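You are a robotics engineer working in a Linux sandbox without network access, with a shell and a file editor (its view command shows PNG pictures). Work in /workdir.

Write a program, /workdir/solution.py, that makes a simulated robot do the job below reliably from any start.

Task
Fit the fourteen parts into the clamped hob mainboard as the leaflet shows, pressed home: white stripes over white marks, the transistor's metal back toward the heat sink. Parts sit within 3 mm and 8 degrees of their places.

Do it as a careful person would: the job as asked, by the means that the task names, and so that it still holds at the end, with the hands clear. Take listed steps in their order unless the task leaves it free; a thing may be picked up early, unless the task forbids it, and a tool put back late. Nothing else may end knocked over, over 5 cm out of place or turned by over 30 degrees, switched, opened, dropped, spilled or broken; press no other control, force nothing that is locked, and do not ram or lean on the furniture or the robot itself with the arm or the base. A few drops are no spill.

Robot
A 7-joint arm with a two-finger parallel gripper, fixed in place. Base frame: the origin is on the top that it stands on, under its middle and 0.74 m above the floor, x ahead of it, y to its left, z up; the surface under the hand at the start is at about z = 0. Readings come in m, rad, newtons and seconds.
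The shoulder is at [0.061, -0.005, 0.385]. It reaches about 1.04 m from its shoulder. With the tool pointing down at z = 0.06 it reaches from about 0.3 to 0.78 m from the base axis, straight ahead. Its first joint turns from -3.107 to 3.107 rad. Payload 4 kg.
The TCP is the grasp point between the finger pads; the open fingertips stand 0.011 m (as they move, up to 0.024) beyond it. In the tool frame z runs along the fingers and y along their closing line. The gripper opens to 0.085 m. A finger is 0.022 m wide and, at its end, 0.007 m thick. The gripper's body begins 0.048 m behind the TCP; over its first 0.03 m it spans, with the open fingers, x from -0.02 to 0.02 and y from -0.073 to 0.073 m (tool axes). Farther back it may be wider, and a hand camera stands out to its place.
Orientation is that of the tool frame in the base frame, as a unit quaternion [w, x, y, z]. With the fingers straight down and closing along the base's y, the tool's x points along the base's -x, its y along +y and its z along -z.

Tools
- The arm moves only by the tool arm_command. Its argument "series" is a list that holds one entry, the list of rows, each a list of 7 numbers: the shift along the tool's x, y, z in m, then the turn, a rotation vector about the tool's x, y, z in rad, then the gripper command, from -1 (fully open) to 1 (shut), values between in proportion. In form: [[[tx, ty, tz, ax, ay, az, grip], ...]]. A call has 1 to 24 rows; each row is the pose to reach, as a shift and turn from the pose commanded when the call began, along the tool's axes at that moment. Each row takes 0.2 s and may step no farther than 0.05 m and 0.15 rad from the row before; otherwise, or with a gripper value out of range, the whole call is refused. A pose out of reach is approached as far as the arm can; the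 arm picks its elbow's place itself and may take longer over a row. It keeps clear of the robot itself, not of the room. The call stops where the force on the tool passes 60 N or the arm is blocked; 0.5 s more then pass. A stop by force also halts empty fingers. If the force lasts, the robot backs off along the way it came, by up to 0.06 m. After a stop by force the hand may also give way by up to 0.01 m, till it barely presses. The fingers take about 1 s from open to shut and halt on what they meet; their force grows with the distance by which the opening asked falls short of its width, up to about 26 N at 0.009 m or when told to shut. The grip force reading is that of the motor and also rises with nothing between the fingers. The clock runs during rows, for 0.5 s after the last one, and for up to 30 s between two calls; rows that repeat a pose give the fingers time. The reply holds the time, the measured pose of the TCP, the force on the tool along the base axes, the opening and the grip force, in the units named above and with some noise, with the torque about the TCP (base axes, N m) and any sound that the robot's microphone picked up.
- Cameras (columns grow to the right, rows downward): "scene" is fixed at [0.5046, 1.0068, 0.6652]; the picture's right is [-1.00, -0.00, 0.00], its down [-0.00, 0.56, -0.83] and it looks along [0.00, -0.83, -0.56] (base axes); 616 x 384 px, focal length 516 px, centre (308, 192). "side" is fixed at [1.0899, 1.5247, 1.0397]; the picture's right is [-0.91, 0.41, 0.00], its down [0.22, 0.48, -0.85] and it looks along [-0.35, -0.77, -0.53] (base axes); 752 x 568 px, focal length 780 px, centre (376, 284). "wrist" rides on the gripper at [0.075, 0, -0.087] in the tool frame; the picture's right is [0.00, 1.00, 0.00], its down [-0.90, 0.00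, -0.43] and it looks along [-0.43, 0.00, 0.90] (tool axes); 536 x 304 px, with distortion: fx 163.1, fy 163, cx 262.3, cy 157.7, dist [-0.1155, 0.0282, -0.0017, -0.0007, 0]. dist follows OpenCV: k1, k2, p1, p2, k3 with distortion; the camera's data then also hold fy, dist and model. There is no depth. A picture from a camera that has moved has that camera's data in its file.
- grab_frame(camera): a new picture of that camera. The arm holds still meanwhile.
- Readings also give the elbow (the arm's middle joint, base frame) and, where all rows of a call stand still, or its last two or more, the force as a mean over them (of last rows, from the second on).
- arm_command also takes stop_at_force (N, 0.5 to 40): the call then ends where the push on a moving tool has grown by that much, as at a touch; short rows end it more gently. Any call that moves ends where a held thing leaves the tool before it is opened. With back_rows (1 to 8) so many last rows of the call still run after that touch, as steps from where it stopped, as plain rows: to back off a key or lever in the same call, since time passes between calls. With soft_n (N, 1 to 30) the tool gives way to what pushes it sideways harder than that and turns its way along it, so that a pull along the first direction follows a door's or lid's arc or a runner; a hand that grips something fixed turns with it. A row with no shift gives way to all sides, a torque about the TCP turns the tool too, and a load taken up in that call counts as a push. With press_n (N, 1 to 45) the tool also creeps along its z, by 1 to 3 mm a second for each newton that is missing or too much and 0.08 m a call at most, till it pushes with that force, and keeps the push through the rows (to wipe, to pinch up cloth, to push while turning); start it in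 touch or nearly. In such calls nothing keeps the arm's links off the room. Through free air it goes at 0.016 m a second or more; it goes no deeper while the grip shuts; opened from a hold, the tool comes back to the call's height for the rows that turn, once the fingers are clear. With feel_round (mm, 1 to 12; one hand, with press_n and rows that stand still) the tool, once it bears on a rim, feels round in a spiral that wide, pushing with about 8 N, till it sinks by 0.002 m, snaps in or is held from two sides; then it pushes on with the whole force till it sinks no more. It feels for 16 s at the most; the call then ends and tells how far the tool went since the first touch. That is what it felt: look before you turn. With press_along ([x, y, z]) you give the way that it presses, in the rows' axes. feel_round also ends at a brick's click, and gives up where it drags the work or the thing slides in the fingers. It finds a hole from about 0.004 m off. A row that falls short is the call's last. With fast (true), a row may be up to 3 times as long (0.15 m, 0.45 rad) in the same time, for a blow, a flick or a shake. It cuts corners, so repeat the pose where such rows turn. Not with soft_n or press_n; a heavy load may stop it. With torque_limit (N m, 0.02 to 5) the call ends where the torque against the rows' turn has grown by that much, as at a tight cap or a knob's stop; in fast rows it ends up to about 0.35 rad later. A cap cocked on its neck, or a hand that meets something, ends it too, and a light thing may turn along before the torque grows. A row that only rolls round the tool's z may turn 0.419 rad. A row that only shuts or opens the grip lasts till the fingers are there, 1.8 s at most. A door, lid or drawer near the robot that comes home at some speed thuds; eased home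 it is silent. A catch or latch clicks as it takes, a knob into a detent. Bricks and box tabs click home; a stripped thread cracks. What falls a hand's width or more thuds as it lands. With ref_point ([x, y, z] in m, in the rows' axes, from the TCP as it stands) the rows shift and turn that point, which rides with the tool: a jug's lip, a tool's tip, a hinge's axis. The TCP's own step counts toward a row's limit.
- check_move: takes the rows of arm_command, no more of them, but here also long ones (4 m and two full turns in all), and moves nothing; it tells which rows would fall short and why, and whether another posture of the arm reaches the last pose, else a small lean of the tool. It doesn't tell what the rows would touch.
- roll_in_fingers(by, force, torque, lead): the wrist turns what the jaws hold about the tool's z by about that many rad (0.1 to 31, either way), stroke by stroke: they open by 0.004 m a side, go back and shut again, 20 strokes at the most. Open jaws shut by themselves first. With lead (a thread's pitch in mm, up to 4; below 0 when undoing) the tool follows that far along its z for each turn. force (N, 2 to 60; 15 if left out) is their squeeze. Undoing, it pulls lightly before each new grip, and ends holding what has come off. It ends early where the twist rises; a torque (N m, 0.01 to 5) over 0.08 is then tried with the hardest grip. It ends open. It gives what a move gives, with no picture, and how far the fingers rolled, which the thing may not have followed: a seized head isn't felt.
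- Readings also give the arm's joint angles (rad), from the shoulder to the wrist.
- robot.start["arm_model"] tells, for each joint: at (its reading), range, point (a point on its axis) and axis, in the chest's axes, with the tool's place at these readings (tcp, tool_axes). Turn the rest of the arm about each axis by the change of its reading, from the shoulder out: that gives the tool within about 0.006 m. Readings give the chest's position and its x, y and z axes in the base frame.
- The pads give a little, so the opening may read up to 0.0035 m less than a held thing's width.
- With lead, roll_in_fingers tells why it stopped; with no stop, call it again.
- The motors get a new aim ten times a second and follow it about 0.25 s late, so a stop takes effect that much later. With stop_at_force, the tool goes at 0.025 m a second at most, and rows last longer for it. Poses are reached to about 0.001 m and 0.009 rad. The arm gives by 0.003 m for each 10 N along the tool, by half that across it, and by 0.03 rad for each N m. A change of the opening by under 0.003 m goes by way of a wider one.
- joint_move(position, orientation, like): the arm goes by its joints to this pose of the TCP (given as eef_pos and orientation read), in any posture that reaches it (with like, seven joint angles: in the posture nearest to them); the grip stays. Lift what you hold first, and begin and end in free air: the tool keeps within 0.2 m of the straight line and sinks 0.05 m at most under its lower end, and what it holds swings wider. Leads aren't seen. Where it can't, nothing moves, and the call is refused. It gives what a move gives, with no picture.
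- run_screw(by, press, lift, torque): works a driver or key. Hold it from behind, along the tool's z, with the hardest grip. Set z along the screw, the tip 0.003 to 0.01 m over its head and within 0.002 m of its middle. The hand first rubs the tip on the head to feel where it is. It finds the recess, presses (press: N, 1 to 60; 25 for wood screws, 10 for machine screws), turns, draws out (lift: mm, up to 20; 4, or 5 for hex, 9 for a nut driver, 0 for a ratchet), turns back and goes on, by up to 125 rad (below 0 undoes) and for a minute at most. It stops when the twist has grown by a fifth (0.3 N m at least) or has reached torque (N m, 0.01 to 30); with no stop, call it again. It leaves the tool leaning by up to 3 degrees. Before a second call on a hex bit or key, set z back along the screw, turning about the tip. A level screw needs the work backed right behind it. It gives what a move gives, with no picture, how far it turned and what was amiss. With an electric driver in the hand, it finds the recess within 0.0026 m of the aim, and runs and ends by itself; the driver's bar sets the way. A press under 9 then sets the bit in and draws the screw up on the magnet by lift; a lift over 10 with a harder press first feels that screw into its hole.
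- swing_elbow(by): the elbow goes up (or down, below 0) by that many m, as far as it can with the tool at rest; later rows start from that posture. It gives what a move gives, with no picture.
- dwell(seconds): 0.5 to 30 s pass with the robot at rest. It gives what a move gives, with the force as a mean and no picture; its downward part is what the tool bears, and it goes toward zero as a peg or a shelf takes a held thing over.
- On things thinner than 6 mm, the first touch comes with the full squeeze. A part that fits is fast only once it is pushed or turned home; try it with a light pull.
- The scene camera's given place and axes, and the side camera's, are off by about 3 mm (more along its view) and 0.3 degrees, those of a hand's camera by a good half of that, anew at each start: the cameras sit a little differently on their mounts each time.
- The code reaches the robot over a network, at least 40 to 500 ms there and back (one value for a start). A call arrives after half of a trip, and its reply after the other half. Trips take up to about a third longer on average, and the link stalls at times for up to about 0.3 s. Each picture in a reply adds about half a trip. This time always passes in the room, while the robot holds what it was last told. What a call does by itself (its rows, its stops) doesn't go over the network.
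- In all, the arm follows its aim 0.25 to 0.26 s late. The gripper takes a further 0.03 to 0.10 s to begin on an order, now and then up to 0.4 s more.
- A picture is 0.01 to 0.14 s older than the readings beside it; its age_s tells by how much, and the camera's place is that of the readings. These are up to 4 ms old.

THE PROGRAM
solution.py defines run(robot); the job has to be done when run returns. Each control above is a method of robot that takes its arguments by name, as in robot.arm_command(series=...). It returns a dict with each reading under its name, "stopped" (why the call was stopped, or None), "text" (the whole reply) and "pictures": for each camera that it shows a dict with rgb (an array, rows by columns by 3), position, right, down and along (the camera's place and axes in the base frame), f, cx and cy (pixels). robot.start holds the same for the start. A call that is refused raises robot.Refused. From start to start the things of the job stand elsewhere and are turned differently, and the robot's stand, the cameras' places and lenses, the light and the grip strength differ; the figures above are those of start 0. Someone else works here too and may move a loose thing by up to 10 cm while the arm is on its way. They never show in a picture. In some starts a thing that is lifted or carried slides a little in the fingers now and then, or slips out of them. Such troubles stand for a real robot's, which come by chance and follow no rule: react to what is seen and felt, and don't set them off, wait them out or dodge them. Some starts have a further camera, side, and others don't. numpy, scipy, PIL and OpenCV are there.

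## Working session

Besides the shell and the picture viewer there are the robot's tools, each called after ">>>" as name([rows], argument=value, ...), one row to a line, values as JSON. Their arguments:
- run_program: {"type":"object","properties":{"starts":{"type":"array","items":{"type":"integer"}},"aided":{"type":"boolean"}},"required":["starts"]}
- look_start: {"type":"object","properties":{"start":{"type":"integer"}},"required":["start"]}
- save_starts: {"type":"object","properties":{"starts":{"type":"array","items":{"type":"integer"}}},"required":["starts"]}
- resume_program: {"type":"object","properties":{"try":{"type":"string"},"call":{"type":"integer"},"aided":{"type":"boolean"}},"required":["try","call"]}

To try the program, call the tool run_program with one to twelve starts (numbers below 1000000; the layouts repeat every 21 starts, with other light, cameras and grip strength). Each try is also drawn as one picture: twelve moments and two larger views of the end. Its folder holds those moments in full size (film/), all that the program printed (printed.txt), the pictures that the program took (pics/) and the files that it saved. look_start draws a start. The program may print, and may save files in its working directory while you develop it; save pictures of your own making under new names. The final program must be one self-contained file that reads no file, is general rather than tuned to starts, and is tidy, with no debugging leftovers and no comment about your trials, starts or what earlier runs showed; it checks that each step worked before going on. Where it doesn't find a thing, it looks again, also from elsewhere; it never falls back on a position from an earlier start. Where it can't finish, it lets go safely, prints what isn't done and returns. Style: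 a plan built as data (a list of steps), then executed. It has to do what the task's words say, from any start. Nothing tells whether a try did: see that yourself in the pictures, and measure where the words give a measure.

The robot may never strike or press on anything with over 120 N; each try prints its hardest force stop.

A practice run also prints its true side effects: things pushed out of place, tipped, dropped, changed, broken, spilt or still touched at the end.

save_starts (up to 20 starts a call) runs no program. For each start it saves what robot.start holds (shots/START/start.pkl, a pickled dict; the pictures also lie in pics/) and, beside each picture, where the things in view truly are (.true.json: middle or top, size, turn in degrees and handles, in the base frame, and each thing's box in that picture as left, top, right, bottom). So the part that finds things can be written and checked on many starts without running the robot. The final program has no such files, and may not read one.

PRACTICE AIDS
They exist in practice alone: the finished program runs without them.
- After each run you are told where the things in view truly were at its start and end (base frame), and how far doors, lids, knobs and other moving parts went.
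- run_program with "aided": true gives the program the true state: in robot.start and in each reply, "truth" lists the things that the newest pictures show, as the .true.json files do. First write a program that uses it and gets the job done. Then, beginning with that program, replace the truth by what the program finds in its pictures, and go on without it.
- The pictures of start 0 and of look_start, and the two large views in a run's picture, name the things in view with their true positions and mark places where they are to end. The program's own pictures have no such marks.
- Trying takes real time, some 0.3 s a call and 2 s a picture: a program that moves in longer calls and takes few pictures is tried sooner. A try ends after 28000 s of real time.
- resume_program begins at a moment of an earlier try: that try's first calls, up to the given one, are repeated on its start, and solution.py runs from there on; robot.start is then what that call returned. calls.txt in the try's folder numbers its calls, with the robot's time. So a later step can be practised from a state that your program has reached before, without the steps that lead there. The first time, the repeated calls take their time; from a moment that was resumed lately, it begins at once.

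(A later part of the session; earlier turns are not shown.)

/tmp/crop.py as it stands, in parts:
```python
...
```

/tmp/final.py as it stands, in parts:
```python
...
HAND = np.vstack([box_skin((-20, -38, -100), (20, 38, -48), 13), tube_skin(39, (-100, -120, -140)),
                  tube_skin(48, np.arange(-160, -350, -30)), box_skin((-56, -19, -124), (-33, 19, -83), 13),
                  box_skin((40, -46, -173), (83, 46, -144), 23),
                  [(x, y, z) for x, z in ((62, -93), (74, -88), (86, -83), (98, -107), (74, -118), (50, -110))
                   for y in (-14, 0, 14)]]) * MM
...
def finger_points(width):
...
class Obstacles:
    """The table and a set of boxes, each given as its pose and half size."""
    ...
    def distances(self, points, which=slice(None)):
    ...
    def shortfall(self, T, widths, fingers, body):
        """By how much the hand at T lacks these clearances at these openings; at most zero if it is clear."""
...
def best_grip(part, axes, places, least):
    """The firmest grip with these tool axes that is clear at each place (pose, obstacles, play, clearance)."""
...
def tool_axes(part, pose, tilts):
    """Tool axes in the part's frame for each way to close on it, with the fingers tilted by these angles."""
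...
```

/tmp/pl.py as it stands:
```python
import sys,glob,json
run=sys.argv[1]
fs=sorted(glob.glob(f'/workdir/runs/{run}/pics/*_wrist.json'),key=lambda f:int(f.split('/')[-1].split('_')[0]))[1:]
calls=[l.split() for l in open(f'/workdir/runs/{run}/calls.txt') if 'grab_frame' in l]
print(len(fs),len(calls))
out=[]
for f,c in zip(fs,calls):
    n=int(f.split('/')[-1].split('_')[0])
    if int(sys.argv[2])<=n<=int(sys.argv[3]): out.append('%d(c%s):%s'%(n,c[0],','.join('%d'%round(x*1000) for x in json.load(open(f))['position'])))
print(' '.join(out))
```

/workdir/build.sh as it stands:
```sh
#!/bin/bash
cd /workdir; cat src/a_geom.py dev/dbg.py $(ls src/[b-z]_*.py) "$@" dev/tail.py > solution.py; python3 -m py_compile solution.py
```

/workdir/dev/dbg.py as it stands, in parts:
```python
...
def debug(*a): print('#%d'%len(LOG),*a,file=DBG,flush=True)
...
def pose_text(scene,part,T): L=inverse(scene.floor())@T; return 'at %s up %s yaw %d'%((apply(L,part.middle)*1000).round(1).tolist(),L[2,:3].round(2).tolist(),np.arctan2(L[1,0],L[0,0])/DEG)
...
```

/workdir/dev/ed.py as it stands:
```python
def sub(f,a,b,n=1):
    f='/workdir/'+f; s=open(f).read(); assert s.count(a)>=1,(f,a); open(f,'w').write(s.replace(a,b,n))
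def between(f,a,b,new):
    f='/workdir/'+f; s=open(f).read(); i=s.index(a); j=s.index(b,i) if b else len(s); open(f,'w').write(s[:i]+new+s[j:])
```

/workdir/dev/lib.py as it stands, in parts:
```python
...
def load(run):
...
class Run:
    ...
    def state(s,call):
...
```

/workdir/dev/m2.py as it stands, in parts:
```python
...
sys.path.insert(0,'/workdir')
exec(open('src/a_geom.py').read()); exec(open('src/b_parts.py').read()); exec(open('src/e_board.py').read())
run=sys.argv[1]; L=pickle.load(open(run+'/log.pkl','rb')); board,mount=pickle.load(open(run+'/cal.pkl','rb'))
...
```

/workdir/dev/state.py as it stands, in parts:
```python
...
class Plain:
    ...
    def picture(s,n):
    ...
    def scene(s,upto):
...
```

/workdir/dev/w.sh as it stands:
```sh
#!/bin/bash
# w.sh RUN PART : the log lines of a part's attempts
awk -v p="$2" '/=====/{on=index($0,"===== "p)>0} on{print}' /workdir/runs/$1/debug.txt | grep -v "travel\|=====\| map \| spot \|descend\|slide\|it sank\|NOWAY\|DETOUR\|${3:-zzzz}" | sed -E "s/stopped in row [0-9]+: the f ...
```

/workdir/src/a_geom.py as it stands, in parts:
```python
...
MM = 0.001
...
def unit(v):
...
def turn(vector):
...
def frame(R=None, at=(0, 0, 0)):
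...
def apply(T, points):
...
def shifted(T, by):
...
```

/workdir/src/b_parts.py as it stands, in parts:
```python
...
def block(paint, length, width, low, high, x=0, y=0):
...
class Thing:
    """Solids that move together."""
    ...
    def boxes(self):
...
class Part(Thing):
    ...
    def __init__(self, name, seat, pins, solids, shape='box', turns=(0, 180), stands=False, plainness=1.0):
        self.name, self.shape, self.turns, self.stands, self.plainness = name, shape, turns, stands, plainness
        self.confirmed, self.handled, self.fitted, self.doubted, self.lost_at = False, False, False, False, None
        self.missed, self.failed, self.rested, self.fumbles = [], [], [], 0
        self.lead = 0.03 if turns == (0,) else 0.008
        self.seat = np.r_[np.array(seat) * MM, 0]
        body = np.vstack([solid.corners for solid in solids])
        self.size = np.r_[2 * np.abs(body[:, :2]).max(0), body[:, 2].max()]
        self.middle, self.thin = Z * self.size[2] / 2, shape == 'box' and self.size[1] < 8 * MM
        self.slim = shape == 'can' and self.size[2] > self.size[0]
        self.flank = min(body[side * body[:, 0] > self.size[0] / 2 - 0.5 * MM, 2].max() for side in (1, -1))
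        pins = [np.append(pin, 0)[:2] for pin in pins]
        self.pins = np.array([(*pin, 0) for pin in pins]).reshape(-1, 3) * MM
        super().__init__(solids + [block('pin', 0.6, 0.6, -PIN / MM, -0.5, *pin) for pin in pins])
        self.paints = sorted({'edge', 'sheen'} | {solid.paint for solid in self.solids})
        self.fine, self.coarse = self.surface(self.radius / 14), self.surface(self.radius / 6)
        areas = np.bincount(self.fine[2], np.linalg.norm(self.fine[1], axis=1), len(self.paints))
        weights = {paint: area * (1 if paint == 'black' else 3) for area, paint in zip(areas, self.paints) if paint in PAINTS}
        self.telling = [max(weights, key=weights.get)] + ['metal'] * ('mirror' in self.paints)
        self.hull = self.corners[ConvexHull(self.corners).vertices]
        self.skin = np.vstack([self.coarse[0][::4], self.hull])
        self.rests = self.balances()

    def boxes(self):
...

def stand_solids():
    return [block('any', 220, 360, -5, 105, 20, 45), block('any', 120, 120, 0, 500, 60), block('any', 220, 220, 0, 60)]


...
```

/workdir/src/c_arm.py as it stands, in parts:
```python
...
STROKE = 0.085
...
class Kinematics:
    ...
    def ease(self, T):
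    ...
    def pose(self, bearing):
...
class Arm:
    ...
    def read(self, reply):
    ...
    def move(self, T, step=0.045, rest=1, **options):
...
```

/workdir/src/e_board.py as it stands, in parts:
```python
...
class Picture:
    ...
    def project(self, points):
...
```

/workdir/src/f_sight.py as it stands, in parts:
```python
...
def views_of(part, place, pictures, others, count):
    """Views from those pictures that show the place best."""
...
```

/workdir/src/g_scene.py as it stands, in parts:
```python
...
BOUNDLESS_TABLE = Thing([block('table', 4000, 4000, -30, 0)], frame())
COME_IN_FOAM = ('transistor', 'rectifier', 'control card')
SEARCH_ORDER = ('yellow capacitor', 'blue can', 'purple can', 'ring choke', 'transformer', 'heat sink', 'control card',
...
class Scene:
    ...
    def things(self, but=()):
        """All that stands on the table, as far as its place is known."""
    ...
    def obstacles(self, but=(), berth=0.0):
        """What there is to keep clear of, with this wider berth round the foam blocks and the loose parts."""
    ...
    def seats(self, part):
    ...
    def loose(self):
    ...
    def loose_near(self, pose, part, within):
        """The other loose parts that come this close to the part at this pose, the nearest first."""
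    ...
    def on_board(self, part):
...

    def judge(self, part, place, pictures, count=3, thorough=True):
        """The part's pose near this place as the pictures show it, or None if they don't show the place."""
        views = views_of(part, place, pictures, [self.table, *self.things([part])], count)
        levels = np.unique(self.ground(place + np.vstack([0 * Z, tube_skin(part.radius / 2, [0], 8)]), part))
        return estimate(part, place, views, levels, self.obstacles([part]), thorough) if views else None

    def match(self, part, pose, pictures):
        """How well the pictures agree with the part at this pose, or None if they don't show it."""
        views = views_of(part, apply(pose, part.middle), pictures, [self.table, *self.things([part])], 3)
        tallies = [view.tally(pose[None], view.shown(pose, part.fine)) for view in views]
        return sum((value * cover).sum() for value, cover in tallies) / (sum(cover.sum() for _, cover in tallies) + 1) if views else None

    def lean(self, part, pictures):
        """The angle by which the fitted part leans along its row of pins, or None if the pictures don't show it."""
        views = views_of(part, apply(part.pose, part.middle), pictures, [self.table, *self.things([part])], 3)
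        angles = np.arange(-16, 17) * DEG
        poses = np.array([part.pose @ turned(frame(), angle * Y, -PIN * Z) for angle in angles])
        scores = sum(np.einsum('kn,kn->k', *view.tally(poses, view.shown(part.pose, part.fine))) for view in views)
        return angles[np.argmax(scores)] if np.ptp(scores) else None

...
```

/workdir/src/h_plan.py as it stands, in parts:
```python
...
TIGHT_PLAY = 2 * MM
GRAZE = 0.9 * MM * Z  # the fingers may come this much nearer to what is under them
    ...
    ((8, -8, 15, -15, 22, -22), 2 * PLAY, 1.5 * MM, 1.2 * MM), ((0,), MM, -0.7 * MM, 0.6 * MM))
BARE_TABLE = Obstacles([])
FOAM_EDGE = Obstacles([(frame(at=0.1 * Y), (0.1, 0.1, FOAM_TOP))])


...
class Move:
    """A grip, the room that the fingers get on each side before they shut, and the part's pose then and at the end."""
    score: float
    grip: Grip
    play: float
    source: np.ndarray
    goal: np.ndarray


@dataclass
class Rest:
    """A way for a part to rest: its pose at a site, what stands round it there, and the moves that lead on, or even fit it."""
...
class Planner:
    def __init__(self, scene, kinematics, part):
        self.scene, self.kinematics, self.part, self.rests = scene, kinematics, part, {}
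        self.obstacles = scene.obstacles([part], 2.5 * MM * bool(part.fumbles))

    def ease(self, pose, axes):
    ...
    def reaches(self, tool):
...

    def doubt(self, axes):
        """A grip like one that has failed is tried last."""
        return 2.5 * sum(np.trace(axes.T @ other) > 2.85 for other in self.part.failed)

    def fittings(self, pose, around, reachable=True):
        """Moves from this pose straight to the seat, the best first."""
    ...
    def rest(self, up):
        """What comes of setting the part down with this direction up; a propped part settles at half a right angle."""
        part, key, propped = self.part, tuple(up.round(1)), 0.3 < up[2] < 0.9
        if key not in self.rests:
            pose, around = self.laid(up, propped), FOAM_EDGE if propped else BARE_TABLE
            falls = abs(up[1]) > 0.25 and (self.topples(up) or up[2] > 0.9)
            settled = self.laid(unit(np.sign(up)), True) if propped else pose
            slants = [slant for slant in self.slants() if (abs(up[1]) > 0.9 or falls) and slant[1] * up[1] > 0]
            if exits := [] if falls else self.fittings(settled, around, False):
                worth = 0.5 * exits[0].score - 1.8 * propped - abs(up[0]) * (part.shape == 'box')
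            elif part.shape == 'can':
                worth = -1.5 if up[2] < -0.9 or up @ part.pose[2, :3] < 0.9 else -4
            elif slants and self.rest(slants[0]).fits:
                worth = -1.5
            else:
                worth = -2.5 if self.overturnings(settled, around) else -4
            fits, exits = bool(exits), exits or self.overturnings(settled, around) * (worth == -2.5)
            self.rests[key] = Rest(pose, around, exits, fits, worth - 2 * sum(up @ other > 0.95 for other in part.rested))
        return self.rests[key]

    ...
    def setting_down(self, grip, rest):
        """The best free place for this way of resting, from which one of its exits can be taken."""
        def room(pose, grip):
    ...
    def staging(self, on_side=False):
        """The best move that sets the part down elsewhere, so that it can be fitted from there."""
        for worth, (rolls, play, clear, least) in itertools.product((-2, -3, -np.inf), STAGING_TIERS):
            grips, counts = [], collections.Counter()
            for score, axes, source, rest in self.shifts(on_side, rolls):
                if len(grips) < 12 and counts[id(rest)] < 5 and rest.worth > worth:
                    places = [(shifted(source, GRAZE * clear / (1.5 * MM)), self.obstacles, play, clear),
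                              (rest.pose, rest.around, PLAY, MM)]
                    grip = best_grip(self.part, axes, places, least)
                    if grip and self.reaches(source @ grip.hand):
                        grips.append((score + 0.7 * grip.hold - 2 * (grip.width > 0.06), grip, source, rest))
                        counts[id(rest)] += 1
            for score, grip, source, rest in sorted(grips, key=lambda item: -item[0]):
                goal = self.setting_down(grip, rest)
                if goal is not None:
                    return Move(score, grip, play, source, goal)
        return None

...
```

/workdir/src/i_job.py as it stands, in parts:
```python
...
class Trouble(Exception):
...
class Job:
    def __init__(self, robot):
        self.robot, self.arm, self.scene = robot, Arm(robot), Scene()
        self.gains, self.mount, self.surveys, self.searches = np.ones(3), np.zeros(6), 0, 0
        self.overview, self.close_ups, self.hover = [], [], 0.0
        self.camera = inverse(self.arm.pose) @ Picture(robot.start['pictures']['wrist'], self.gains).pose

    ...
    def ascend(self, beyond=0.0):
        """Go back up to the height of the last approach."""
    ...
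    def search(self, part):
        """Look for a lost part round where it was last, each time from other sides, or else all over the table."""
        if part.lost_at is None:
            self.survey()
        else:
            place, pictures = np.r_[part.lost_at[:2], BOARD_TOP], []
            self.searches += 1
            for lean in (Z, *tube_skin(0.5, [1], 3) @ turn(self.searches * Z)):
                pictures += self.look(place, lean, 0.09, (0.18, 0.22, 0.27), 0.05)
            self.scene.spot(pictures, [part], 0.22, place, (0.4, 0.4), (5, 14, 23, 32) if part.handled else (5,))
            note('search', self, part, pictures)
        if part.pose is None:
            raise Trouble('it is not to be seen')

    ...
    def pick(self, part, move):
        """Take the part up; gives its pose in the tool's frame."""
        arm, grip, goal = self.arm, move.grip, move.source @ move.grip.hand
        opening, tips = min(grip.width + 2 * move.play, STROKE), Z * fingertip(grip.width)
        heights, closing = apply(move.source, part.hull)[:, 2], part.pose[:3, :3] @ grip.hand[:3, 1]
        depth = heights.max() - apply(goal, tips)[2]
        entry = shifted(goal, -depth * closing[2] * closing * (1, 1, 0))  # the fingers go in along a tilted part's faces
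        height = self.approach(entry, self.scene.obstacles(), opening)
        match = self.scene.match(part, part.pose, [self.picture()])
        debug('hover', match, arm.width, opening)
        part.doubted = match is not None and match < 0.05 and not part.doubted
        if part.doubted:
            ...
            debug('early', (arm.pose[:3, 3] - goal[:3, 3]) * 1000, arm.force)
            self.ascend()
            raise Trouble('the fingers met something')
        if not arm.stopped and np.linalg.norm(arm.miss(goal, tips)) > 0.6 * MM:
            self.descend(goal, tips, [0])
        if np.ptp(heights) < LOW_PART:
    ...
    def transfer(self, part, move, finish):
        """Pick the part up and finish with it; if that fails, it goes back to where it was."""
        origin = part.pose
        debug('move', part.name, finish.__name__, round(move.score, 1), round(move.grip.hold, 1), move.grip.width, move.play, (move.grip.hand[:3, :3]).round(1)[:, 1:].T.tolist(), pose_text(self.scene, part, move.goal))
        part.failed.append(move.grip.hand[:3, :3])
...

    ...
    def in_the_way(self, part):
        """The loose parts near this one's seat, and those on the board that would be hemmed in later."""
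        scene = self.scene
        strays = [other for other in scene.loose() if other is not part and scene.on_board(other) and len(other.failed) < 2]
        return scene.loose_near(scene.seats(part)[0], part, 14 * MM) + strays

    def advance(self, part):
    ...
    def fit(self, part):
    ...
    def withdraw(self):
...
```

View /workdir/v/a.png

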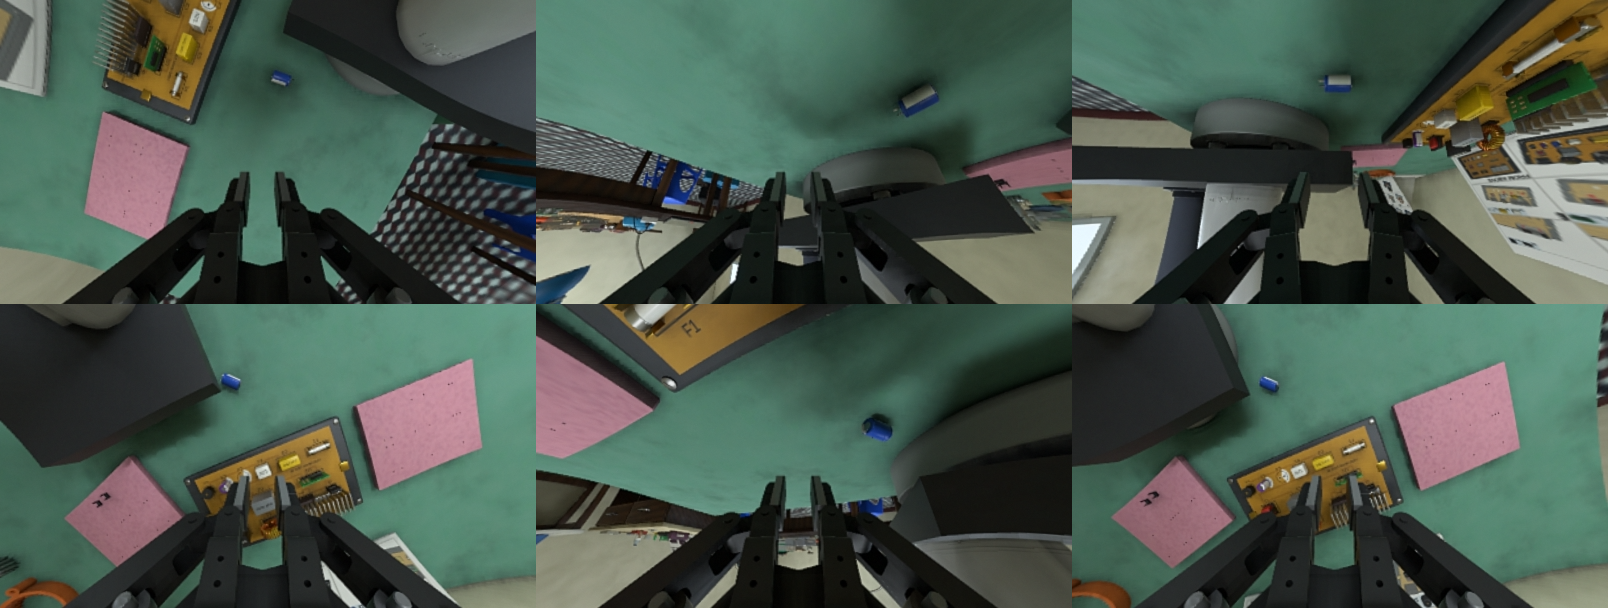

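```bash
cd /workdir && grep -n "    def " src/e_board.py | head -20; cat > /tmp/p1.py <<'E'
exec(open('/workdir/dev/state.py').read())
R=Plain('036_start149')
def tri(items):
    P=[(R.picture(n),np.array(px,float)) for n,px in items]
    r=least_squares(lambda p:np.concatenate([np.ravel(pic.project(p[None]))[:2]-px for pic,px in P]),np.array([0.12,-0.12,0.08])); return r.x.round(4),r.fun.round(1)
print(tri([(739,(218,87)),(750,(171,98))]),tri([(739,(220,79)),(750,(177,88)),(722,(284,33))]))
E
python3 /tmp/p1.py; grep -n "obstacles" src/f_sight.py src/g_travel.py; grep -n "tall\b" src/*.py | grep -v "^src/b_"
```

```text
59:    def __init__(self, data, gains, hand=None):
67:    def mounted(self, mount):
72:    def pixels(self, x, y, z):
82:    def project(self, points):
85:    def sample(self, points, image=None):
92:    def render(self, things, window=np.s_[:, :]):
112:    def __init__(self, pose, size, cell):
117:    def local(self, cells):
120:    def place(self, cells):
123:    def cells(self, local):
126:    def peaks(self, votes, apart, count):
135:    def rectangles(self, evidence, size, rim, yaws, count=1):
161:    def orange(points):
201:    def unpack(values):
204:    def residuals(values):
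036_start149 4 0.828125 [ 0.1295 -0.2817  0.02  ] [ 0.1342 -0.1611  1.3456 -5.5272  2.7234 -1.3393]
(array([ 0.1188, -0.1371,  0.0877]), array([ 0.2,  3.6, -0.3, -3.8])) (array([ 0.1236, -0.1265,  0.0753]), array([ 1.4,  2.8, -0.6, -2.4,  1. , -0.2]))
src/f_sight.py:199:def estimate(part, place, views, levels, obstacles, thorough=True):
src/f_sight.py:202:        return obstacles.distances(apply(pose, part.skin[part.skin[:, 2] >= 0])).min(initial=1) / MM
src/f_sight.py:216:    crowded = obstacles.distances(place[None]).min() < part.radius + 8 * MM
src/g_travel.py:43:def route(path, obstacles, points, low=False):
src/g_travel.py:49:        offsets = envelope([obstacles.way_round(T, points, margin / 2 + MM) for T, margin in with_margins(path)])
src/g_travel.py:50:        path = [shifted(T, offset * obstacles.front) for T, offset in zip(path, offsets)]
src/g_travel.py:52:    heights = envelope([obstacles.above(T, points, margin)[2, 3] for T, margin in with_margins(path)])
src/g_travel.py:64:def detour(arm, goal, joints, obstacles, points):
src/g_travel.py:68:        tops = [obstacles.above(shifted(T, lift * Z), points, 0.03) for T, lift in zip((arm.aim, goal), lifts)]
src/g_travel.py:73:            if all(obstacles.clearance(apply(kinematics.forward(posture)[0], points), 0.03, 2) > 0.022 for posture in postures[1:]):
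src/g_travel.py:78:def travel(arm, goal, obstacles, opening=None, load=(), onward=()):
src/g_travel.py:79:    """Take the tool to the goal clear of the obstacles, setting the opening on the way; tells whether it is there."""
src/g_travel.py:97:        rising, poses = route(sweep(arm, goal, joints, calm), obstacles, points, low)
src/g_travel.py:107:        if plan := detour(arm, goal, joints, obstacles, points):
src/g_travel.py:111:                if take(*route(sweep(arm, goal, joints, 0), obstacles, points)):
src/g_travel.py:119:def viewpoint(arm, camera, target, direction, radius, distances, obstacles, heading):
src/g_travel.py:141:        if arm.kinematics.ease(T) > 0.15 and obstacles.shortfall(T, [LOOK_OPENING], 0.014, 0.018) <= 0 \
src/g_travel.py:142:                and obstacles.distances(target + sight * (eye - target) + 0.004 * Z).min(initial=1) > -0.002:
src/d_world.py:28:        self.tall = self.half[:, 2] > 0.1
src/d_world.py:36:        """How far these points are from everything; the distances from tall things count so many times."""
src/d_world.py:39:        distances = self.distances(points, near).min(1) * np.where(self.tall[near], tall_factor, 1)
src/d_world.py:54:        """How far the pose must go toward the table's front for these points to have this much room by tall things."""
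src/d_world.py:56:        while offset < 0.3 and (lack := margin - self.distances(points + offset * self.front, self.tall).min()) > 0:
src/g_scene.py:6:UNSEEN_HEIGHT = 0.09  # a thin, shiny top doesn't show, so unknown things count as this tall
src/g_scene.py:18:        self.foams, self.tall = [], [Thing(stand_solids(), frame())]
src/g_scene.py:22:        return [thing for thing in (self.board, *self.foams, *self.tall, *self.parts) if thing.pose is not None and thing not in but]
src/g_scene.py:29:        obstacles.front = unit(self.tall[-1].pose[:3, 1] * (-1, -1, 0))
src/g_scene.py:81:        unhidden = [np.float32(picture.render([BOUNDLESS_TABLE, self.tall[0]])[1] == 'table') for picture in pictures]
src/g_scene.py:110:        self.tall[1:] = [wall, Thing(leaflet_solids(), face)]
src/g_scene.py:150:        room = Obstacles([box for thing in self.tall for box in thing.boxes()]).distances(layers[0].reshape(-1, 3)).min(0)
src/g_travel.py:46:    A low route goes round tall things instead of over them."""
src/i_job.py:114:                    scene.tall.append(Thing([block('any', 3000, 100, 0, 900, y=300)], scene.floor()))
src/i_job.py:130:        if len(scene.tall) < 3:
```

```bash
cd /workdir && cat > /tmp/e.py <<'E'
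exec(open('dev/ed.py').read())
sub('src/b_parts.py','''def stand_solids():
    return [block('any', 220, 360, -5, 105, 20, 45), block('any', 120, 120, 0, 500, 60), block('any', 220, 220, 0, 60)]
''','''def stand_solids(underside):
    """The robot's overhanging plate from this height up, its column and its round foot."""
    foot = [block('any', length, width, 0, 68) for length, width in ((220, 120), (185, 185), (120, 220))]
    return [block('any', 220, 360, underside, 105, 20, 45), block('any', 120, 120, 0, 500, 60), *foot]
''',1)
sub('src/g_scene.py','''COME_IN_FOAM =''','''STAND = Thing(stand_solids(68), frame())
FILLED_STAND = Thing(stand_solids(-5), frame())  # what comes from above can't use the room under the plate
COME_IN_FOAM =''',1)
sub('src/g_scene.py','[Thing(stand_solids(), frame())]','[FILLED_STAND]',1)
sub('src/g_scene.py','''        return [thing for thing in (self.board, *self.foams, *self.tall, *self.parts) if thing.pose is not None and thing not in but]
''','''        things = (self.board, STAND, *self.foams, *self.tall, *self.parts)
        return [thing for thing in things if thing.pose is not None and thing not in but]
''',1)
sub('src/g_scene.py','''    def judge(self, part, place, pictures, count=3, thorough=True):''','''    def views(self, part, place, pictures, count=3):
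        return views_of(part, place, pictures, [self.table, *self.things([part, FILLED_STAND])], count)

    def judge(self, part, place, pictures, count=3, thorough=True):''',1)
sub('src/g_scene.py','views = views_of(part, place, pictures, [self.table, *self.things([part])], count)','views = self.views(part, place, pictures, count)',1)
sub('src/g_scene.py','views = views_of(part, apply(pose, part.middle), pictures, [self.table, *self.things([part])], 3)','views = self.views(part, apply(pose, part.middle), pictures)',1)
sub('src/g_scene.py','views = views_of(part, apply(part.pose, part.middle), pictures, [self.table, *self.things([part])], 3)','views = self.views(part, apply(part.pose, part.middle), pictures)',1)
sub('src/g_scene.py','levels, self.obstacles([part]), thorough)','levels, self.obstacles([part, FILLED_STAND]), thorough)',1)
sub('src/h_plan.py','''    """A grip, the room that the fingers get on each side before they shut, and the part's pose then and at the end."""
''','''    """A grip, the fingers' room on each side before they shut, the part's pose then and at the end, and any level way out."""
''',1)
sub('src/h_plan.py','''    goal: np.ndarray
''','''    goal: np.ndarray
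    way_out: tuple = (0, 0, 0)
''',1)
sub('src/h_plan.py','''        self.obstacles = scene.obstacles([part], 2.5 * MM * bool(part.fumbles))
''','''        berth = 2.5 * MM * bool(part.fumbles)
        self.obstacles, self.around = scene.obstacles([part], berth), scene.obstacles([part, FILLED_STAND], berth)
''',1)
sub('src/h_plan.py','''    def doubt(self, axes):''','''    def way_out(self, tool, opening):
        """The level shift that draws the fingers and the part out from under the stand's plate, or None if there is no room."""
        stand, skin = Obstacles(FILLED_STAND.boxes()), apply(self.part.pose, self.part.skin)
        points = np.vstack([apply(tool, np.vstack([HAND, finger_points(opening)])), skin])
        for shift in np.outer(np.arange(0, 0.09, 0.005), unit(tool[:3, 2] * (-1, -1, 0))):
            if shift.any() and self.around.shortfall(shifted(tool, shift + 3 * MM * Z), [opening], MM, 4 * MM) > 0:
                break
            if stand.distances(points + shift).min() > 0:
                return tuple(shift) if self.reaches(shifted(tool, shift)) else None
        return None

    def doubt(self, axes):''',1)
sub('src/h_plan.py','(shifted(source, GRAZE * clear / (1.5 * MM)), self.obstacles, play, clear)','(shifted(source, GRAZE * clear / (1.5 * MM)), self.around, play, clear)',1)
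sub('src/h_plan.py','''                goal = self.setting_down(grip, rest)
                if goal is not None:
                    return Move(score, grip, play, source, goal)
''','''                way_out = self.way_out(source @ grip.hand, min(grip.width + 2 * play, STROKE))
                if way_out and (goal := self.setting_down(grip, rest)) is not None:
                    return Move(score, grip, play, source, goal, way_out)
''',1)
sub('src/i_job.py','''        entry = shifted(goal, -depth * closing[2] * closing * (1, 1, 0))  # the fingers go in along a tilted part's faces
''','''        entry = shifted(goal, move.way_out - depth * closing[2] * closing * (1, 1, 0))  # the fingers go in along a tilted part's faces

        def retreat():
            if any(move.way_out):
                arm.move(shifted(arm.aim, (entry - arm.aim)[:3, 3] * (1, 1, 0) + 6 * MM * Z), step=6 * MM)
            self.ascend()

''',1)
sub('src/i_job.py','''            self.ascend()
            raise Trouble('the fingers met something')''','''            retreat()
            raise Trouble('the fingers met something')''',1)
sub('src/i_job.py','''            self.ascend()
            raise Trouble('the fingers did not shut on it as they should')
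        self.ascend()
''','''            retreat()
            raise Trouble('the fingers did not shut on it as they should')
        retreat()
''',1)
sub('src/i_job.py','''        origin = part.pose
        debug('move',''','''        origin = shifted(part.pose, move.way_out)
        debug('way out', np.round(move.way_out, 3)) if any(move.way_out) else 0
        debug('move',''',1)
E
python3 /tmp/e.py; grep -n "def shifted" -A3 src/a_geom.py; cat > /tmp/p2.py <<'E'
exec(open('/workdir/dev/state.py').read())
import time
R=Plain('036_start149'); K=Kinematics(pickle.load(open('/workdir/shots/0/start.pkl','rb')))
for ns,place in (((722,724,726),(147,-110,7)),((739,743,746),(147,-110,7))):
    S,part=R.scene('blue can'); pics=[R.picture(n) for n in ns]; place=np.array(place)*MM
    for _ in range(2):
        g=S.judge(part,place,pics,5); part.pose=g.pose; place=apply(g.pose,part.middle)
    print(round(g.fit,2),round(g.match,2),round(g.lead,3),g.leaning,place,pose_text(S,part,g.pose),[c[0][:3,3].round(2) for c in S.clutter if np.linalg.norm(c[0][:2,3])<0.3])
    t=time.time(); P=Planner(S,K,part); m=P.staging()
    print('  ',len(P.fittings(part.pose,P.obstacles)),m and (m.score,m.grip.hold,m.grip.width,m.play,(m.source@m.grip.hand)[:3,2],np.round(m.way_out,3)),time.time()-t)
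E
python3 /tmp/p2.py
```

```text
47:def shifted(T, by):
48-    return frame(T[:3, :3], T[:3, 3] + by)
49-
50-
0.52 0.69 0.155 False [ 0.1462 -0.1123  0.0075] at [-16.7, -169.3, 7.5] up [-0.03, -1.0, 0.0] yaw 4 []
   0 (3.5303996719664203, 2.6181211634017094, 0.031100000000000003, 0.004, array([-0.7638, -0.059 , -0.6428]), array([ 0.,  0., -0.])) 0.35573625564575195
0.54 0.62 0.096 False [ 0.1308 -0.1036  0.0075] at [-1.3, -178.0, 7.5] up [-0.06, -1.0, 0.0] yaw 43 []
   0 (1.6889413415083143, 1.0932766215360494, 0.031100000000000003, 0.001, array([-0.5586, -0.5242, -0.6428]), array([ 0.018,  0.017, -0.   ])) 0.7963128089904785
```

```bash
cd /workdir && cat >> /tmp/p2.py <<'E'
    for axes,tilt in tool_axes(part,part.pose,(30,-30,42,-42,-50,-58,50,58)):
        z=part.pose[:3,:3]@axes[:,2]
        if abs(axes[2,1])<0.5 and z[:2]@place[:2]<0:
            gr=[best_grip(part,axes,[(shifted(part.pose,GRAZE),o,TIGHT_PLAY,0.7*MM)],0.8*MM) for o in (P.around,Obstacles(STAND.boxes()),BARE_TABLE)]
            print('    ',tilt,z.round(2),round(P.ease(part.pose,axes),2),[x and round(x.hold,1) for x in gr],gr[0] and P.way_out(part.pose@gr[0].hand,0.019))
E
python3 /tmp/p2.py | sed 's/np.float64//g'
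```

```text
0.52 0.69 0.155 False [ 0.1462 -0.1123  0.0075] at [-16.7, -169.3, 7.5] up [-0.03, -1.0, 0.0] yaw 4 []
   0 (3.5303996719664203, 2.6181211634017094, 0.031100000000000003, 0.004, array([-0.7638, -0.059 , -0.6428]), array([ 0.,  0., -0.])) 0.41347193717956543
     -30 [-0.04  0.5  -0.87] 0.15 [2.2, 2.2, 3.2] (0.0015391429837314325, -0.019940688024088594, -0.0)
     -42 [-0.05  0.67 -0.74] 0.34 [None, 2.8, 2.8] None
     -50 [-0.06  0.76 -0.64] 0.47 [None, 2.7, 2.7] None
     -58 [-0.07  0.85 -0.53] 0.49 [None, None, None] None
     30 [-0.04  0.5  -0.87] 0.04 [2.2, 2.2, 3.2] (0.0015391429837314325, -0.019940688024088594, -0.0)
     42 [-0.05  0.67 -0.74] 0.24 [2.8, 2.8, 2.8] (0.0023087144755983124, -0.029911032036148012, -0.0)
     50 [-0.06  0.76 -0.64] 0.25 [2.7, 2.7, 2.7] None
     58 [-0.07  0.85 -0.53] 0.28 [None, 2.9, 2.9] None
0.54 0.62 0.096 False [ 0.1308 -0.1036  0.0075] at [-1.3, -178.0, 7.5] up [-0.06, -1.0, 0.0] yaw 43 []
   0 (1.6889413415083143, 1.0932766215360494, 0.031100000000000003, 0.001, array([-0.5586, -0.5242, -0.6428]), array([ 0.018,  0.017, -0.   ])) 0.9088459014892578
     -30 [-0.34  0.36 -0.87] 0.14 [2.2, 2.2, 3.2] (0.01710704823442164, -0.018230438851071895, -0.0)
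     -42 [-0.46  0.49 -0.74] 0.34 [2.8, 2.8, 2.8] (0.020528457881316343, -0.021876526621297333, -0.0)
     -50 [-0.52  0.56 -0.64] 0.47 [0.1, 2.7, 2.7] None
     -58 [-0.58  0.62 -0.53] 0.5 [None, None, None] None
     30 [-0.34  0.36 -0.87] 0.02 [2.2, 2.2, 3.2] (0.01710704823442164, -0.018230438851071895, -0.0)
     42 [-0.46  0.49 -0.74] 0.23 [2.8, 2.8, 2.8] (0.020528457881316343, -0.021876526621297333, -0.0)
     50 [-0.52  0.56 -0.64] 0.24 [2.7, 2.7, 2.7] (0.02394986752820693, -0.025522614391518383, -0.0)
     58 [-0.58  0.62 -0.53] 0.27 [2.9, 2.9, 2.9] None
```

```bash
cd /workdir && cat > /tmp/e.py <<'E'
exec(open('dev/ed.py').read())
sub('src/h_plan.py','''            self.rests[key] = Rest(pose, around, exits, fits, worth - 2 * sum(up @ other > 0.95 for other in part.rested))
''','''            worth -= 2 * sum(up @ other > 0.95 for other in part.rested)
            cramped = STAND_BOUNDS.distances(apply(part.pose, part.skin)).min() < 0.015  # a safe grip then counts for more
            self.rests[key] = Rest(pose, around, exits, fits, worth * (0.1 if cramped else 1))
''',1)
sub('src/h_plan.py','''BARE_TABLE = Obstacles([])
''','''BARE_TABLE = Obstacles([])
STAND_BOUNDS = Obstacles(FILLED_STAND.boxes())
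''',1)
sub('src/h_plan.py','''        stand, skin = Obstacles(FILLED_STAND.boxes()), apply(self.part.pose, self.part.skin)
        points = np.vstack([apply(tool, np.vstack([HAND, finger_points(opening)])), skin])
''','''        points = np.vstack([apply(tool, HAND), apply(tool, finger_points(opening)), apply(self.part.pose, self.part.skin)])
''',1)
sub('src/h_plan.py','if stand.distances(points + shift)','if STAND_BOUNDS.distances(points + shift)',1)
E
python3 /tmp/e.py; python3 /tmp/p2.py | sed 's/np.float64//g' | grep -v "^     "; sed -i "s/^ITEMS=.*/ITEMS=[('036_start149','blue can',(722,724,726),(147,-110,7))]/" dev/mkres2.py; python3 dev/mkres2.py; cat > /tmp/body3.py <<'E'
ATTEMPTS=6
def body(job):
    for part in job.scene.loose():
        try: job.fit(part)
        except Trouble as t: debug('NOT DONE',t)
    job.withdraw()
E
./build.sh /tmp/res_head.py /tmp/body3.py
```

```text
0.52 0.69 0.155 False [ 0.1462 -0.1123  0.0075] at [-16.7, -169.3, 7.5] up [-0.03, -1.0, 0.0] yaw 4 []
   0 (0.8659818025015625, 2.3191956830053426, 0.015201898482124016, 0.004, array([-0.0515,  0.6671, -0.7431]), array([ 0.003, -0.04 , -0.   ])) 0.3288848400115967
0.54 0.62 0.096 False [ 0.1308 -0.1036  0.0075] at [-1.3, -178.0, 7.5] up [-0.06, -1.0, 0.0] yaw 43 []
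   0 (1.1702999653932, 2.319195683005338, 0.015201898482124016, 0.004, array([-0.4579,  0.4879, -0.7431]), array([ 0.024, -0.026, -0.   ])) 0.32321619987487793
```

>>> resume_program(try="036_start149", call=678, aided=true)

```text
start 149: the program ran to its end; ended at 1992 s after 122 calls; force stops 0; side effects: none; picture: runs/037_start149/film.png
truly, at the start (base frame, m): heat sink middle [0.495, -0.086, 0.019], turned 102.0 degrees; power transistor middle [0.447, -0.277, 0.022], turned 180.0 degrees; rectifier module middle [-0.133, -0.235, 0.021], turned -164.0 degrees; ring choke middle [0.498, -0.417, 0.008], turned 132.0 degrees; black film capacitor middle [0.016, -0.418, 0.009], turned -46.0 degrees; control card middle [-0.139, -0.288, 0.025], turned -164.0 degrees; grey film capacitor middle [0.251, -0.156, 0.01], turned 10.0 degrees; small transformer middle [0.213, -0.398, 0.014], turned 175.0 degrees; ceramic fuse middle [0.097, -0.377, 0.003], turned 19.0 degrees; yellow film capacitor middle [0.541, -0.26, 0.007], turned 91.0 degrees; white relay middle [-0.041, -0.21, 0.02], turned -170.0 degrees; blue can capacitor middle [0.147, -0.11, 0.007], turned -176.0 degrees; purple can capacitor middle [0.332, -0.427, 0.006], turned -170.0 degrees; buzzer middle [-0.083, -0.384, 0.01], turned 137.0 degrees; pink parts block middle [0.385, -0.277, 0.007], turned 180.0 degrees
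truly, at the end (base frame, m): heat sink middle [0.186, -0.324, 0.033], turned 180.0 degrees; power transistor middle [0.212, -0.305, 0.028], turned 180.0 degrees; rectifier module middle [0.166, -0.305, 0.027], turned 180.0 degrees; ring choke middle [0.106, -0.324, 0.035], turned 180.0 degrees; black film capacitor middle [0.05, -0.324, 0.031], turned 180.0 degrees; control card middle [0.188, -0.276, 0.031], turned 180.0 degrees; grey film capacitor middle [0.11, -0.282, 0.032], turned 180.0 degrees; small transformer middle [0.052, -0.282, 0.028], turned 0.0 degrees; ceramic fuse middle [0.211, -0.24, 0.027], turned 0.0 degrees; yellow film capacitor middle [0.164, -0.24, 0.028], turned 180.0 degrees; white relay middle [0.126, -0.24, 0.025], turned 180.0 degrees; blue can capacitor middle [0.094, -0.24, 0.03], turned -180.0 degrees; purple can capacitor middle [0.066, -0.24, 0.027], turned 180.0 degrees; buzzer middle [0.037, -0.24, 0.024], turned 180.0 degrees; pink parts block middle [-0.139, -0.234, 0.012], turned -165.0 degrees; leaflet middle [0.097, -0.548, 0.133], turned -180.0 degrees
cpu 20 wall 98 calls 122
```

```bash
cd /workdir && dev/w.sh 037_start149 "" "NO VIEW" | cut -c1-170
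```

```text
#6inspect blue can 2 (0.56,0.59,0.041,False,at [-1.6,-178.1,7.4] up [-0.11,-0.99,0] yaw 42,ERR [0.1,0.7,0.4] dyaw 0 tilt 89/90)
#9inspect blue can 3 (0.55,0.62,0.118,False,at [-1.5,-178,7.5] up [-0.07,-1,0] yaw 42,ERR [0,0.6,0.5] dyaw 0 tilt 89/90)
#9way out [ 0.024 -0.026 -0. ]
#9move blue can set_down 1.2 2.3 0.015 0.004 [[1,-0.1,0],[0.1,0.7,-0.7]] at [195,105,7.5] up [-0.07,-1,0] yaw 85
#11hover 0.609 0.022 0.023
#17shut 0.014 0.015 [ 0.000 -0.949 -0.937] [ 0.2 -0.07 -0.17]
#24down [ 0.339 -2.182 -0.1 ] [-0.4 0.4 1. ] touch
#35inspect blue can 3 (0.66,0.8,0.107,False,at [193.9,106.9,7.5] up [0.01,-1,0] yaw 85,ERR [-0.4,0.7,0.5] dyaw 0 tilt 89/90)
#35move blue can set_down -0.9 3.1 0.031 0.004 [[0,0,-1],[0,1,0]] at [225,105,7.7] up [0.71,-0.71,0] yaw 135
#38hover 0.709 0.039 0.039
#43shut 0.025 0.031 [ 0.815 0.382 -1.341] [-0.09 0.42 2.75]
#51down [-0.415 -0.085 -0.603] [-0.4 -0.2 0.6] touch
#60inspect blue can 3 (0.63,0.74,0.055,False,at [227.5,106.2,7.7] up [0.63,-0.78,0] yaw 137,ERR [-0.1,1,0.6] dyaw 0 tilt 89/90)
#60move blue can set_down 4.8 3.2 0.031 0.004 [[0,0,1],[-0.8,0.6,0]] at [255,105,7.6] up [1,0,0] yaw 150
#63hover 0.672 0.038 0.039
#67shut 0.031 0.031 [-0.999 0.137 -0.621] [0.18 0.26 0.67]
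#72down [ 0.990 -0.449 0.001] [ 0. -0.3 0.9] touch
#82inspect blue can 3 (0.68,0.79,0.046,False,at [253.6,103.9,7.6] up [1,-0.02,0] yaw -120,ERR [-0.6,0.9,0.5] dyaw 89 tilt 89/90)
#82move blue can plug_in 8.2 2.5 0.015 0.004 [[0,1,0],[-0.6,0,-0.8]] at [36,-42,32.6] up [0,0,1] yaw 0
#86hover 0.415 0.023 0.023
#91shut 0.014 0.015 [0.714 0.320 0.282] [-0.18 -0.07 -0.01]
#95inhand blue can [-0.3 -0.4 -0.6] dyaw 0 tilt 0 toolz [ 0. 0.6 -0.8] match 0.410
#98touch [0.6 0.6 6.5] True
#101twist -0.01 [0.5 1.1 5.5] False
#101pressed [0.5 1.1 5.5] [-1.5 -1.2 7.4] 0.01 False
#119top touch [ 0.4 -0.9 5. ] True 16
#120top press 10 [ 0.4 -1.4 -0.3] [-0.1 0.19 5.9 ] True
```

```bash
cd /workdir && cp -r src old/src16; python3 /tmp/pl.py 036_start150 70 480 | cut -c1-2600
```

```text
184 184
74(c56):184,-172,272 77(c59):353,57,219 80(c61):640,330,134 82(c63):284,13,209 86(c66):559,55,148 89(c69):523,52,78 93(c72):638,111,101 96(c75):462,315,184 100(c78):505,406,99 102(c80):422,230,99 106(c83):540,288,158 153(c125):467,314,183 156(c128):434,228,100 158(c130):505,406,100 162(c133):430,398,148 214(c180):606,81,201 216(c182):676,11,121 219(c184):538,149,120 221(c186):577,113,185 235(c199):409,304,184 237(c201):363,388,102 242(c205):459,220,102 245(c208):449,387,149 294(c253):748,333,402 297(c256):536,70,422 300(c259):278,-264,415 303(c262):128,-337,421 306(c265):581,139,226 308(c267):494,0,225 312(c270):514,219,230 315(c273):702,400,232 317(c275):862,177,220 320(c278):684,50,228 323(c281):488,-148,232 326(c284):361,-392,230 330(c288):176,-238,300 335(c292):347,-8,228 337(c294):614,283,132 342(c299):258,12,257 349(c305):608,80,199 352(c308):540,149,122 355(c311):675,12,121 358(c314):633,39,188 404(c358):607,79,203 407(c360):674,9,120 409(c362):541,152,122 414(c367):662,132,179 428(c380):453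,302,182 430(c382):370,350,101 434(c386):540,255,102 438(c390):441,398,148
```

```bash
cd /workdir && python3 /tmp/crop.py 036_start150 470,311,20,130:96,100,102,153,156,158 608,79,35,130:214,216,219,349,352,355 420,304,20,130:235,237,242 608,79,35,130:404,407,409
```

```text
(no output)
```

View /workdir/v/a.png

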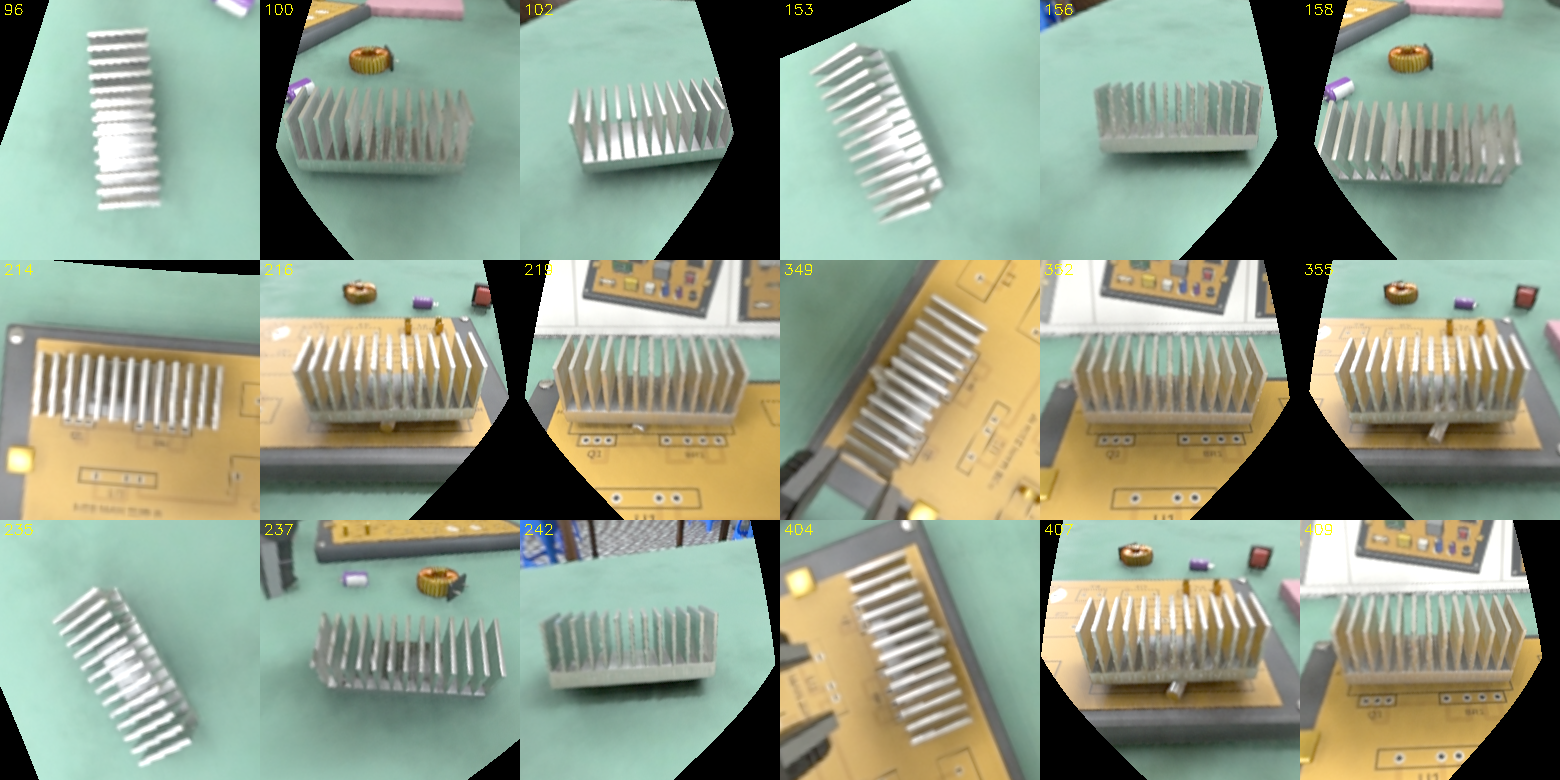

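```bash
cd /workdir && grep -n "def confirm" -A5 src/g_scene.py; cat > /tmp/e.py <<'E'
exec(open('dev/ed.py').read())
sub('src/b_parts.py','self.missed, self.failed, self.rested, self.fumbles = [], [], [], 0','self.missed, self.failed, self.rested, self.fumbles, self.searches = [], [], [], 0, 0',1)
sub('src/i_job.py','self.gains, self.mount, self.surveys, self.searches = np.ones(3), np.zeros(6), 0, 0','self.gains, self.mount, self.surveys = np.ones(3), np.zeros(6), 0',1)
sub('src/i_job.py','self.searches += 1','part.searches += 1',1)
sub('src/i_job.py','turn(self.searches * Z)','turn(part.searches * Z)',1)
sub('src/i_job.py','''        """The loose parts near this one's seat, and those on the board that would be hemmed in later."""
        scene = self.scene
        strays = [other for other in scene.loose() if other is not part and scene.on_board(other) and len(other.failed) < 2]
        return scene.loose_near(scene.seats(part)[0], part, 14 * MM) + strays
''','''        """The loose parts near this one's seat, those on the board that would be hemmed in later, and those lost round there."""
        scene, seat = self.scene, self.scene.seats(part)[0]
        others = [other for other in scene.loose() if other is not part]
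        strays = [other for other in others if scene.on_board(other) and len(other.failed) < 2]
        lost = [other for other in others if other.pose is None and other.lost_at is not None and other.searches < 2
                and np.linalg.norm(other.lost_at[:2] - seat[:2, 3]) < 0.16]
        return scene.loose_near(seat, part, 14 * MM) + strays + lost
''',1)
E
python3 /tmp/e.py; sed -i "s/^ITEMS=.*/ITEMS=[('036_start150','heat sink',(96,100,102),(476,311,20))]/" dev/mkres2.py; python3 dev/mkres2.py; cat > /tmp/body3.py <<'E'
ATTEMPTS=6
def body(job):
    job.scene.parts[0].handled=False
    try: job.fit(job.scene.parts[0])
    except Trouble as t: debug('NOT DONE',t)
    job.withdraw()
E
./build.sh /tmp/res_head.py /tmp/body3.py; python3 /tmp/pl.py 036_start154 560 760 | cut -c1-1300
```

```text
190:    def confirm(self, part):
191-        """The part has been made out from close by, so whatever stands there is not foreign to the job."""
192-        part.confirmed, part.lost_at = True, None
193-        self.foreign = [box for box in self.foreign if np.linalg.norm((box[0] - part.pose)[:2, 3]) > part.radius + 0.015]
194-
195-    def mistaken(self, part, guess, pictures):
036_start150 5 0.8828125 [0.5385 0.0694 0.02  ] [ 0.1282 -0.2277 -1.0362 -4.8066  2.5429  0.2178]
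141 141
581(c523):-27,-316,135 585(c526):-54,-271,97 589(c530):-22,-370,97 592(c533):-103,-320,75 596(c537):52,-311,75 599(c540):-147,-373,53 614(c554):-135,-398,133 618(c558):-57,-395,71 622(c562):-213,-397,72 625(c565):-60,-400,134 638(c578):-164,-335,133 640(c580):-123,-345,76 644(c583):-206,-327,75 647(c586):-33,-367,45 684(c622):86,-233,185 687(c625):87,-267,96 690(c628):-23,-249,127 693(c631):172,-234,106 695(c633):98,-301,112 707(c645):-74,-367,137 709(c647):-113,-433,75 713(c650):-38,-344,79 716(c653):-77,-450,119 732(c669):-106,-366,133 735(c672):-62,-368,76 738(c675):-148,-362,76 741(c678):-79,-368,168
```

>>> resume_program(try="036_start150", call=66, aided=true)

```text
start 150: the program ran to its end; ended at 295 s after 76 calls; force stops 0; side effects: none; picture: runs/038_start150/film.png
truly, at the start (base frame, m): heat sink middle [0.476, 0.311, 0.019], turned 158.0 degrees; power transistor middle [0.759, 0.297, 0.022], turned -135.0 degrees; rectifier module middle [0.3, -0.027, 0.021], turned -120.0 degrees; ring choke middle [0.443, 0.193, 0.008], turned 85.0 degrees; black film capacitor middle [0.408, -0.339, 0.009], turned 121.0 degrees; control card middle [0.333, -0.069, 0.025], turned -120.0 degrees; grey film capacitor middle [0.736, 0.136, 0.01], turned 27.0 degrees; small transformer middle [0.559, 0.267, 0.014], turned 22.0 degrees; ceramic fuse middle [0.56, 0.057, 0.023], turned -57.0 degrees; yellow film capacitor middle [0.636, 0.37, 0.007], turned 91.0 degrees; white relay middle [0.356, -0.236, 0.008], turned -111.0 degrees; blue can capacitor middle [0.492, -0.124, 0.007], turned -49.0 degrees; purple can capacitor middle [0.514, 0.227, 0.006], turned -56.0 degrees; buzzer middle [0.469, -0.064, 0.008], turned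 38.0 degrees; pink parts block middle [0.298, -0.031, 0.012], turned -120.0 degrees
truly, at the end (base frame, m): heat sink middle [0.608, 0.079, 0.033], turned -135.0 degrees; power transistor middle [0.759, 0.297, 0.022], turned -135.0 degrees; rectifier module middle [0.3, -0.027, 0.021], turned -120.0 degrees; ring choke middle [0.443, 0.193, 0.008], turned 85.0 degrees; black film capacitor middle [0.408, -0.339, 0.009], turned 121.0 degrees; control card middle [0.333, -0.069, 0.025], turned -120.0 degrees; grey film capacitor middle [0.736, 0.136, 0.01], turned 27.0 degrees; small transformer middle [0.559, 0.267, 0.014], turned 22.0 degrees; ceramic fuse middle [0.495, 0.175, 0.003], turned -60.0 degrees; yellow film capacitor middle [0.636, 0.37, 0.007], turned 91.0 degrees; white relay middle [0.356, -0.236, 0.008], turned -111.0 degrees; blue can capacitor middle [0.492, -0.124, 0.007], turned -49.0 degrees; purple can capacitor middle [0.514, 0.227, 0.006], turned -56.0 degrees; buzzer middle [0.469, -0.064, 0.008], turned 38.0 degrees; leaflet middle [0.754, -0.069, 0.133], turned -135.0 degrees; pink parts block middle [0.716, 0.253, 0.007], turned -135.0 degrees
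heat sink: it is not where it seemed to be; trying again
cpu 11 wall 48 calls 76
```

```bash
cd /workdir && dev/w.sh 038_start150 "" "NO VIEW" | cut -c1-170
```

```text
#9inspect fuse 3 (0,-1.04,1.194,True,at [-25.5,77.1,30.6] up [0.49,0.01,0.87] yaw -59,ERR [8,-53.1,7.6] dyaw 224 tilt 29/156)
#9!! it is not where it seemed to be 
#31inspect fuse 3 (0.52,0.67,0.625,False,at [-57.6,34.1,23.2] up [0,0,1] yaw -104,ERR [0.3,0,0.2] dyaw 179 tilt 0/156)
#31move fuse set_down 10.7 4.1 0.006 0.004 [[0,-1,0],[0,0,-1]] at [-45,-105,3.2] up [0,0,1] yaw -104
#33hover 0.416 0.013 0.014
#39shut 0.006 0.006 [ 0.411 -0.114 1.781] [ 0.08 -0.05 0.23]
#43down [-1.067 -0.323 0.2 ] [-0.3 0.2 0.4] touch
#54inspect heat sink 3 (0.49,0.69,0.335,False,at [-126.5,-215.2,22] up [0,0,1] yaw -64,ERR [-0.1,0,0] dyaw 2 tilt 0/0)
#54move heat sink plug_in 12.8 4.3 0.028 0.004 [[0,1,0],[0,0,-1]] at [-56,42,36] up [0,0,1] yaw 0
#58hover 0.955 0.035 0.036
#63shut 0.027 0.028 [-0.936 -0.074 0.835 ] [-0.12 0.31 0.22]
#67inhand heat sink [ 0.5 0.4 -0.5] dyaw 0 tilt 1 toolz [-0. 0. -1.] match
#70touch [ 0.4 -0.6 7.2] True
#71firm [ 0.3 -0.2 0.5] 
```

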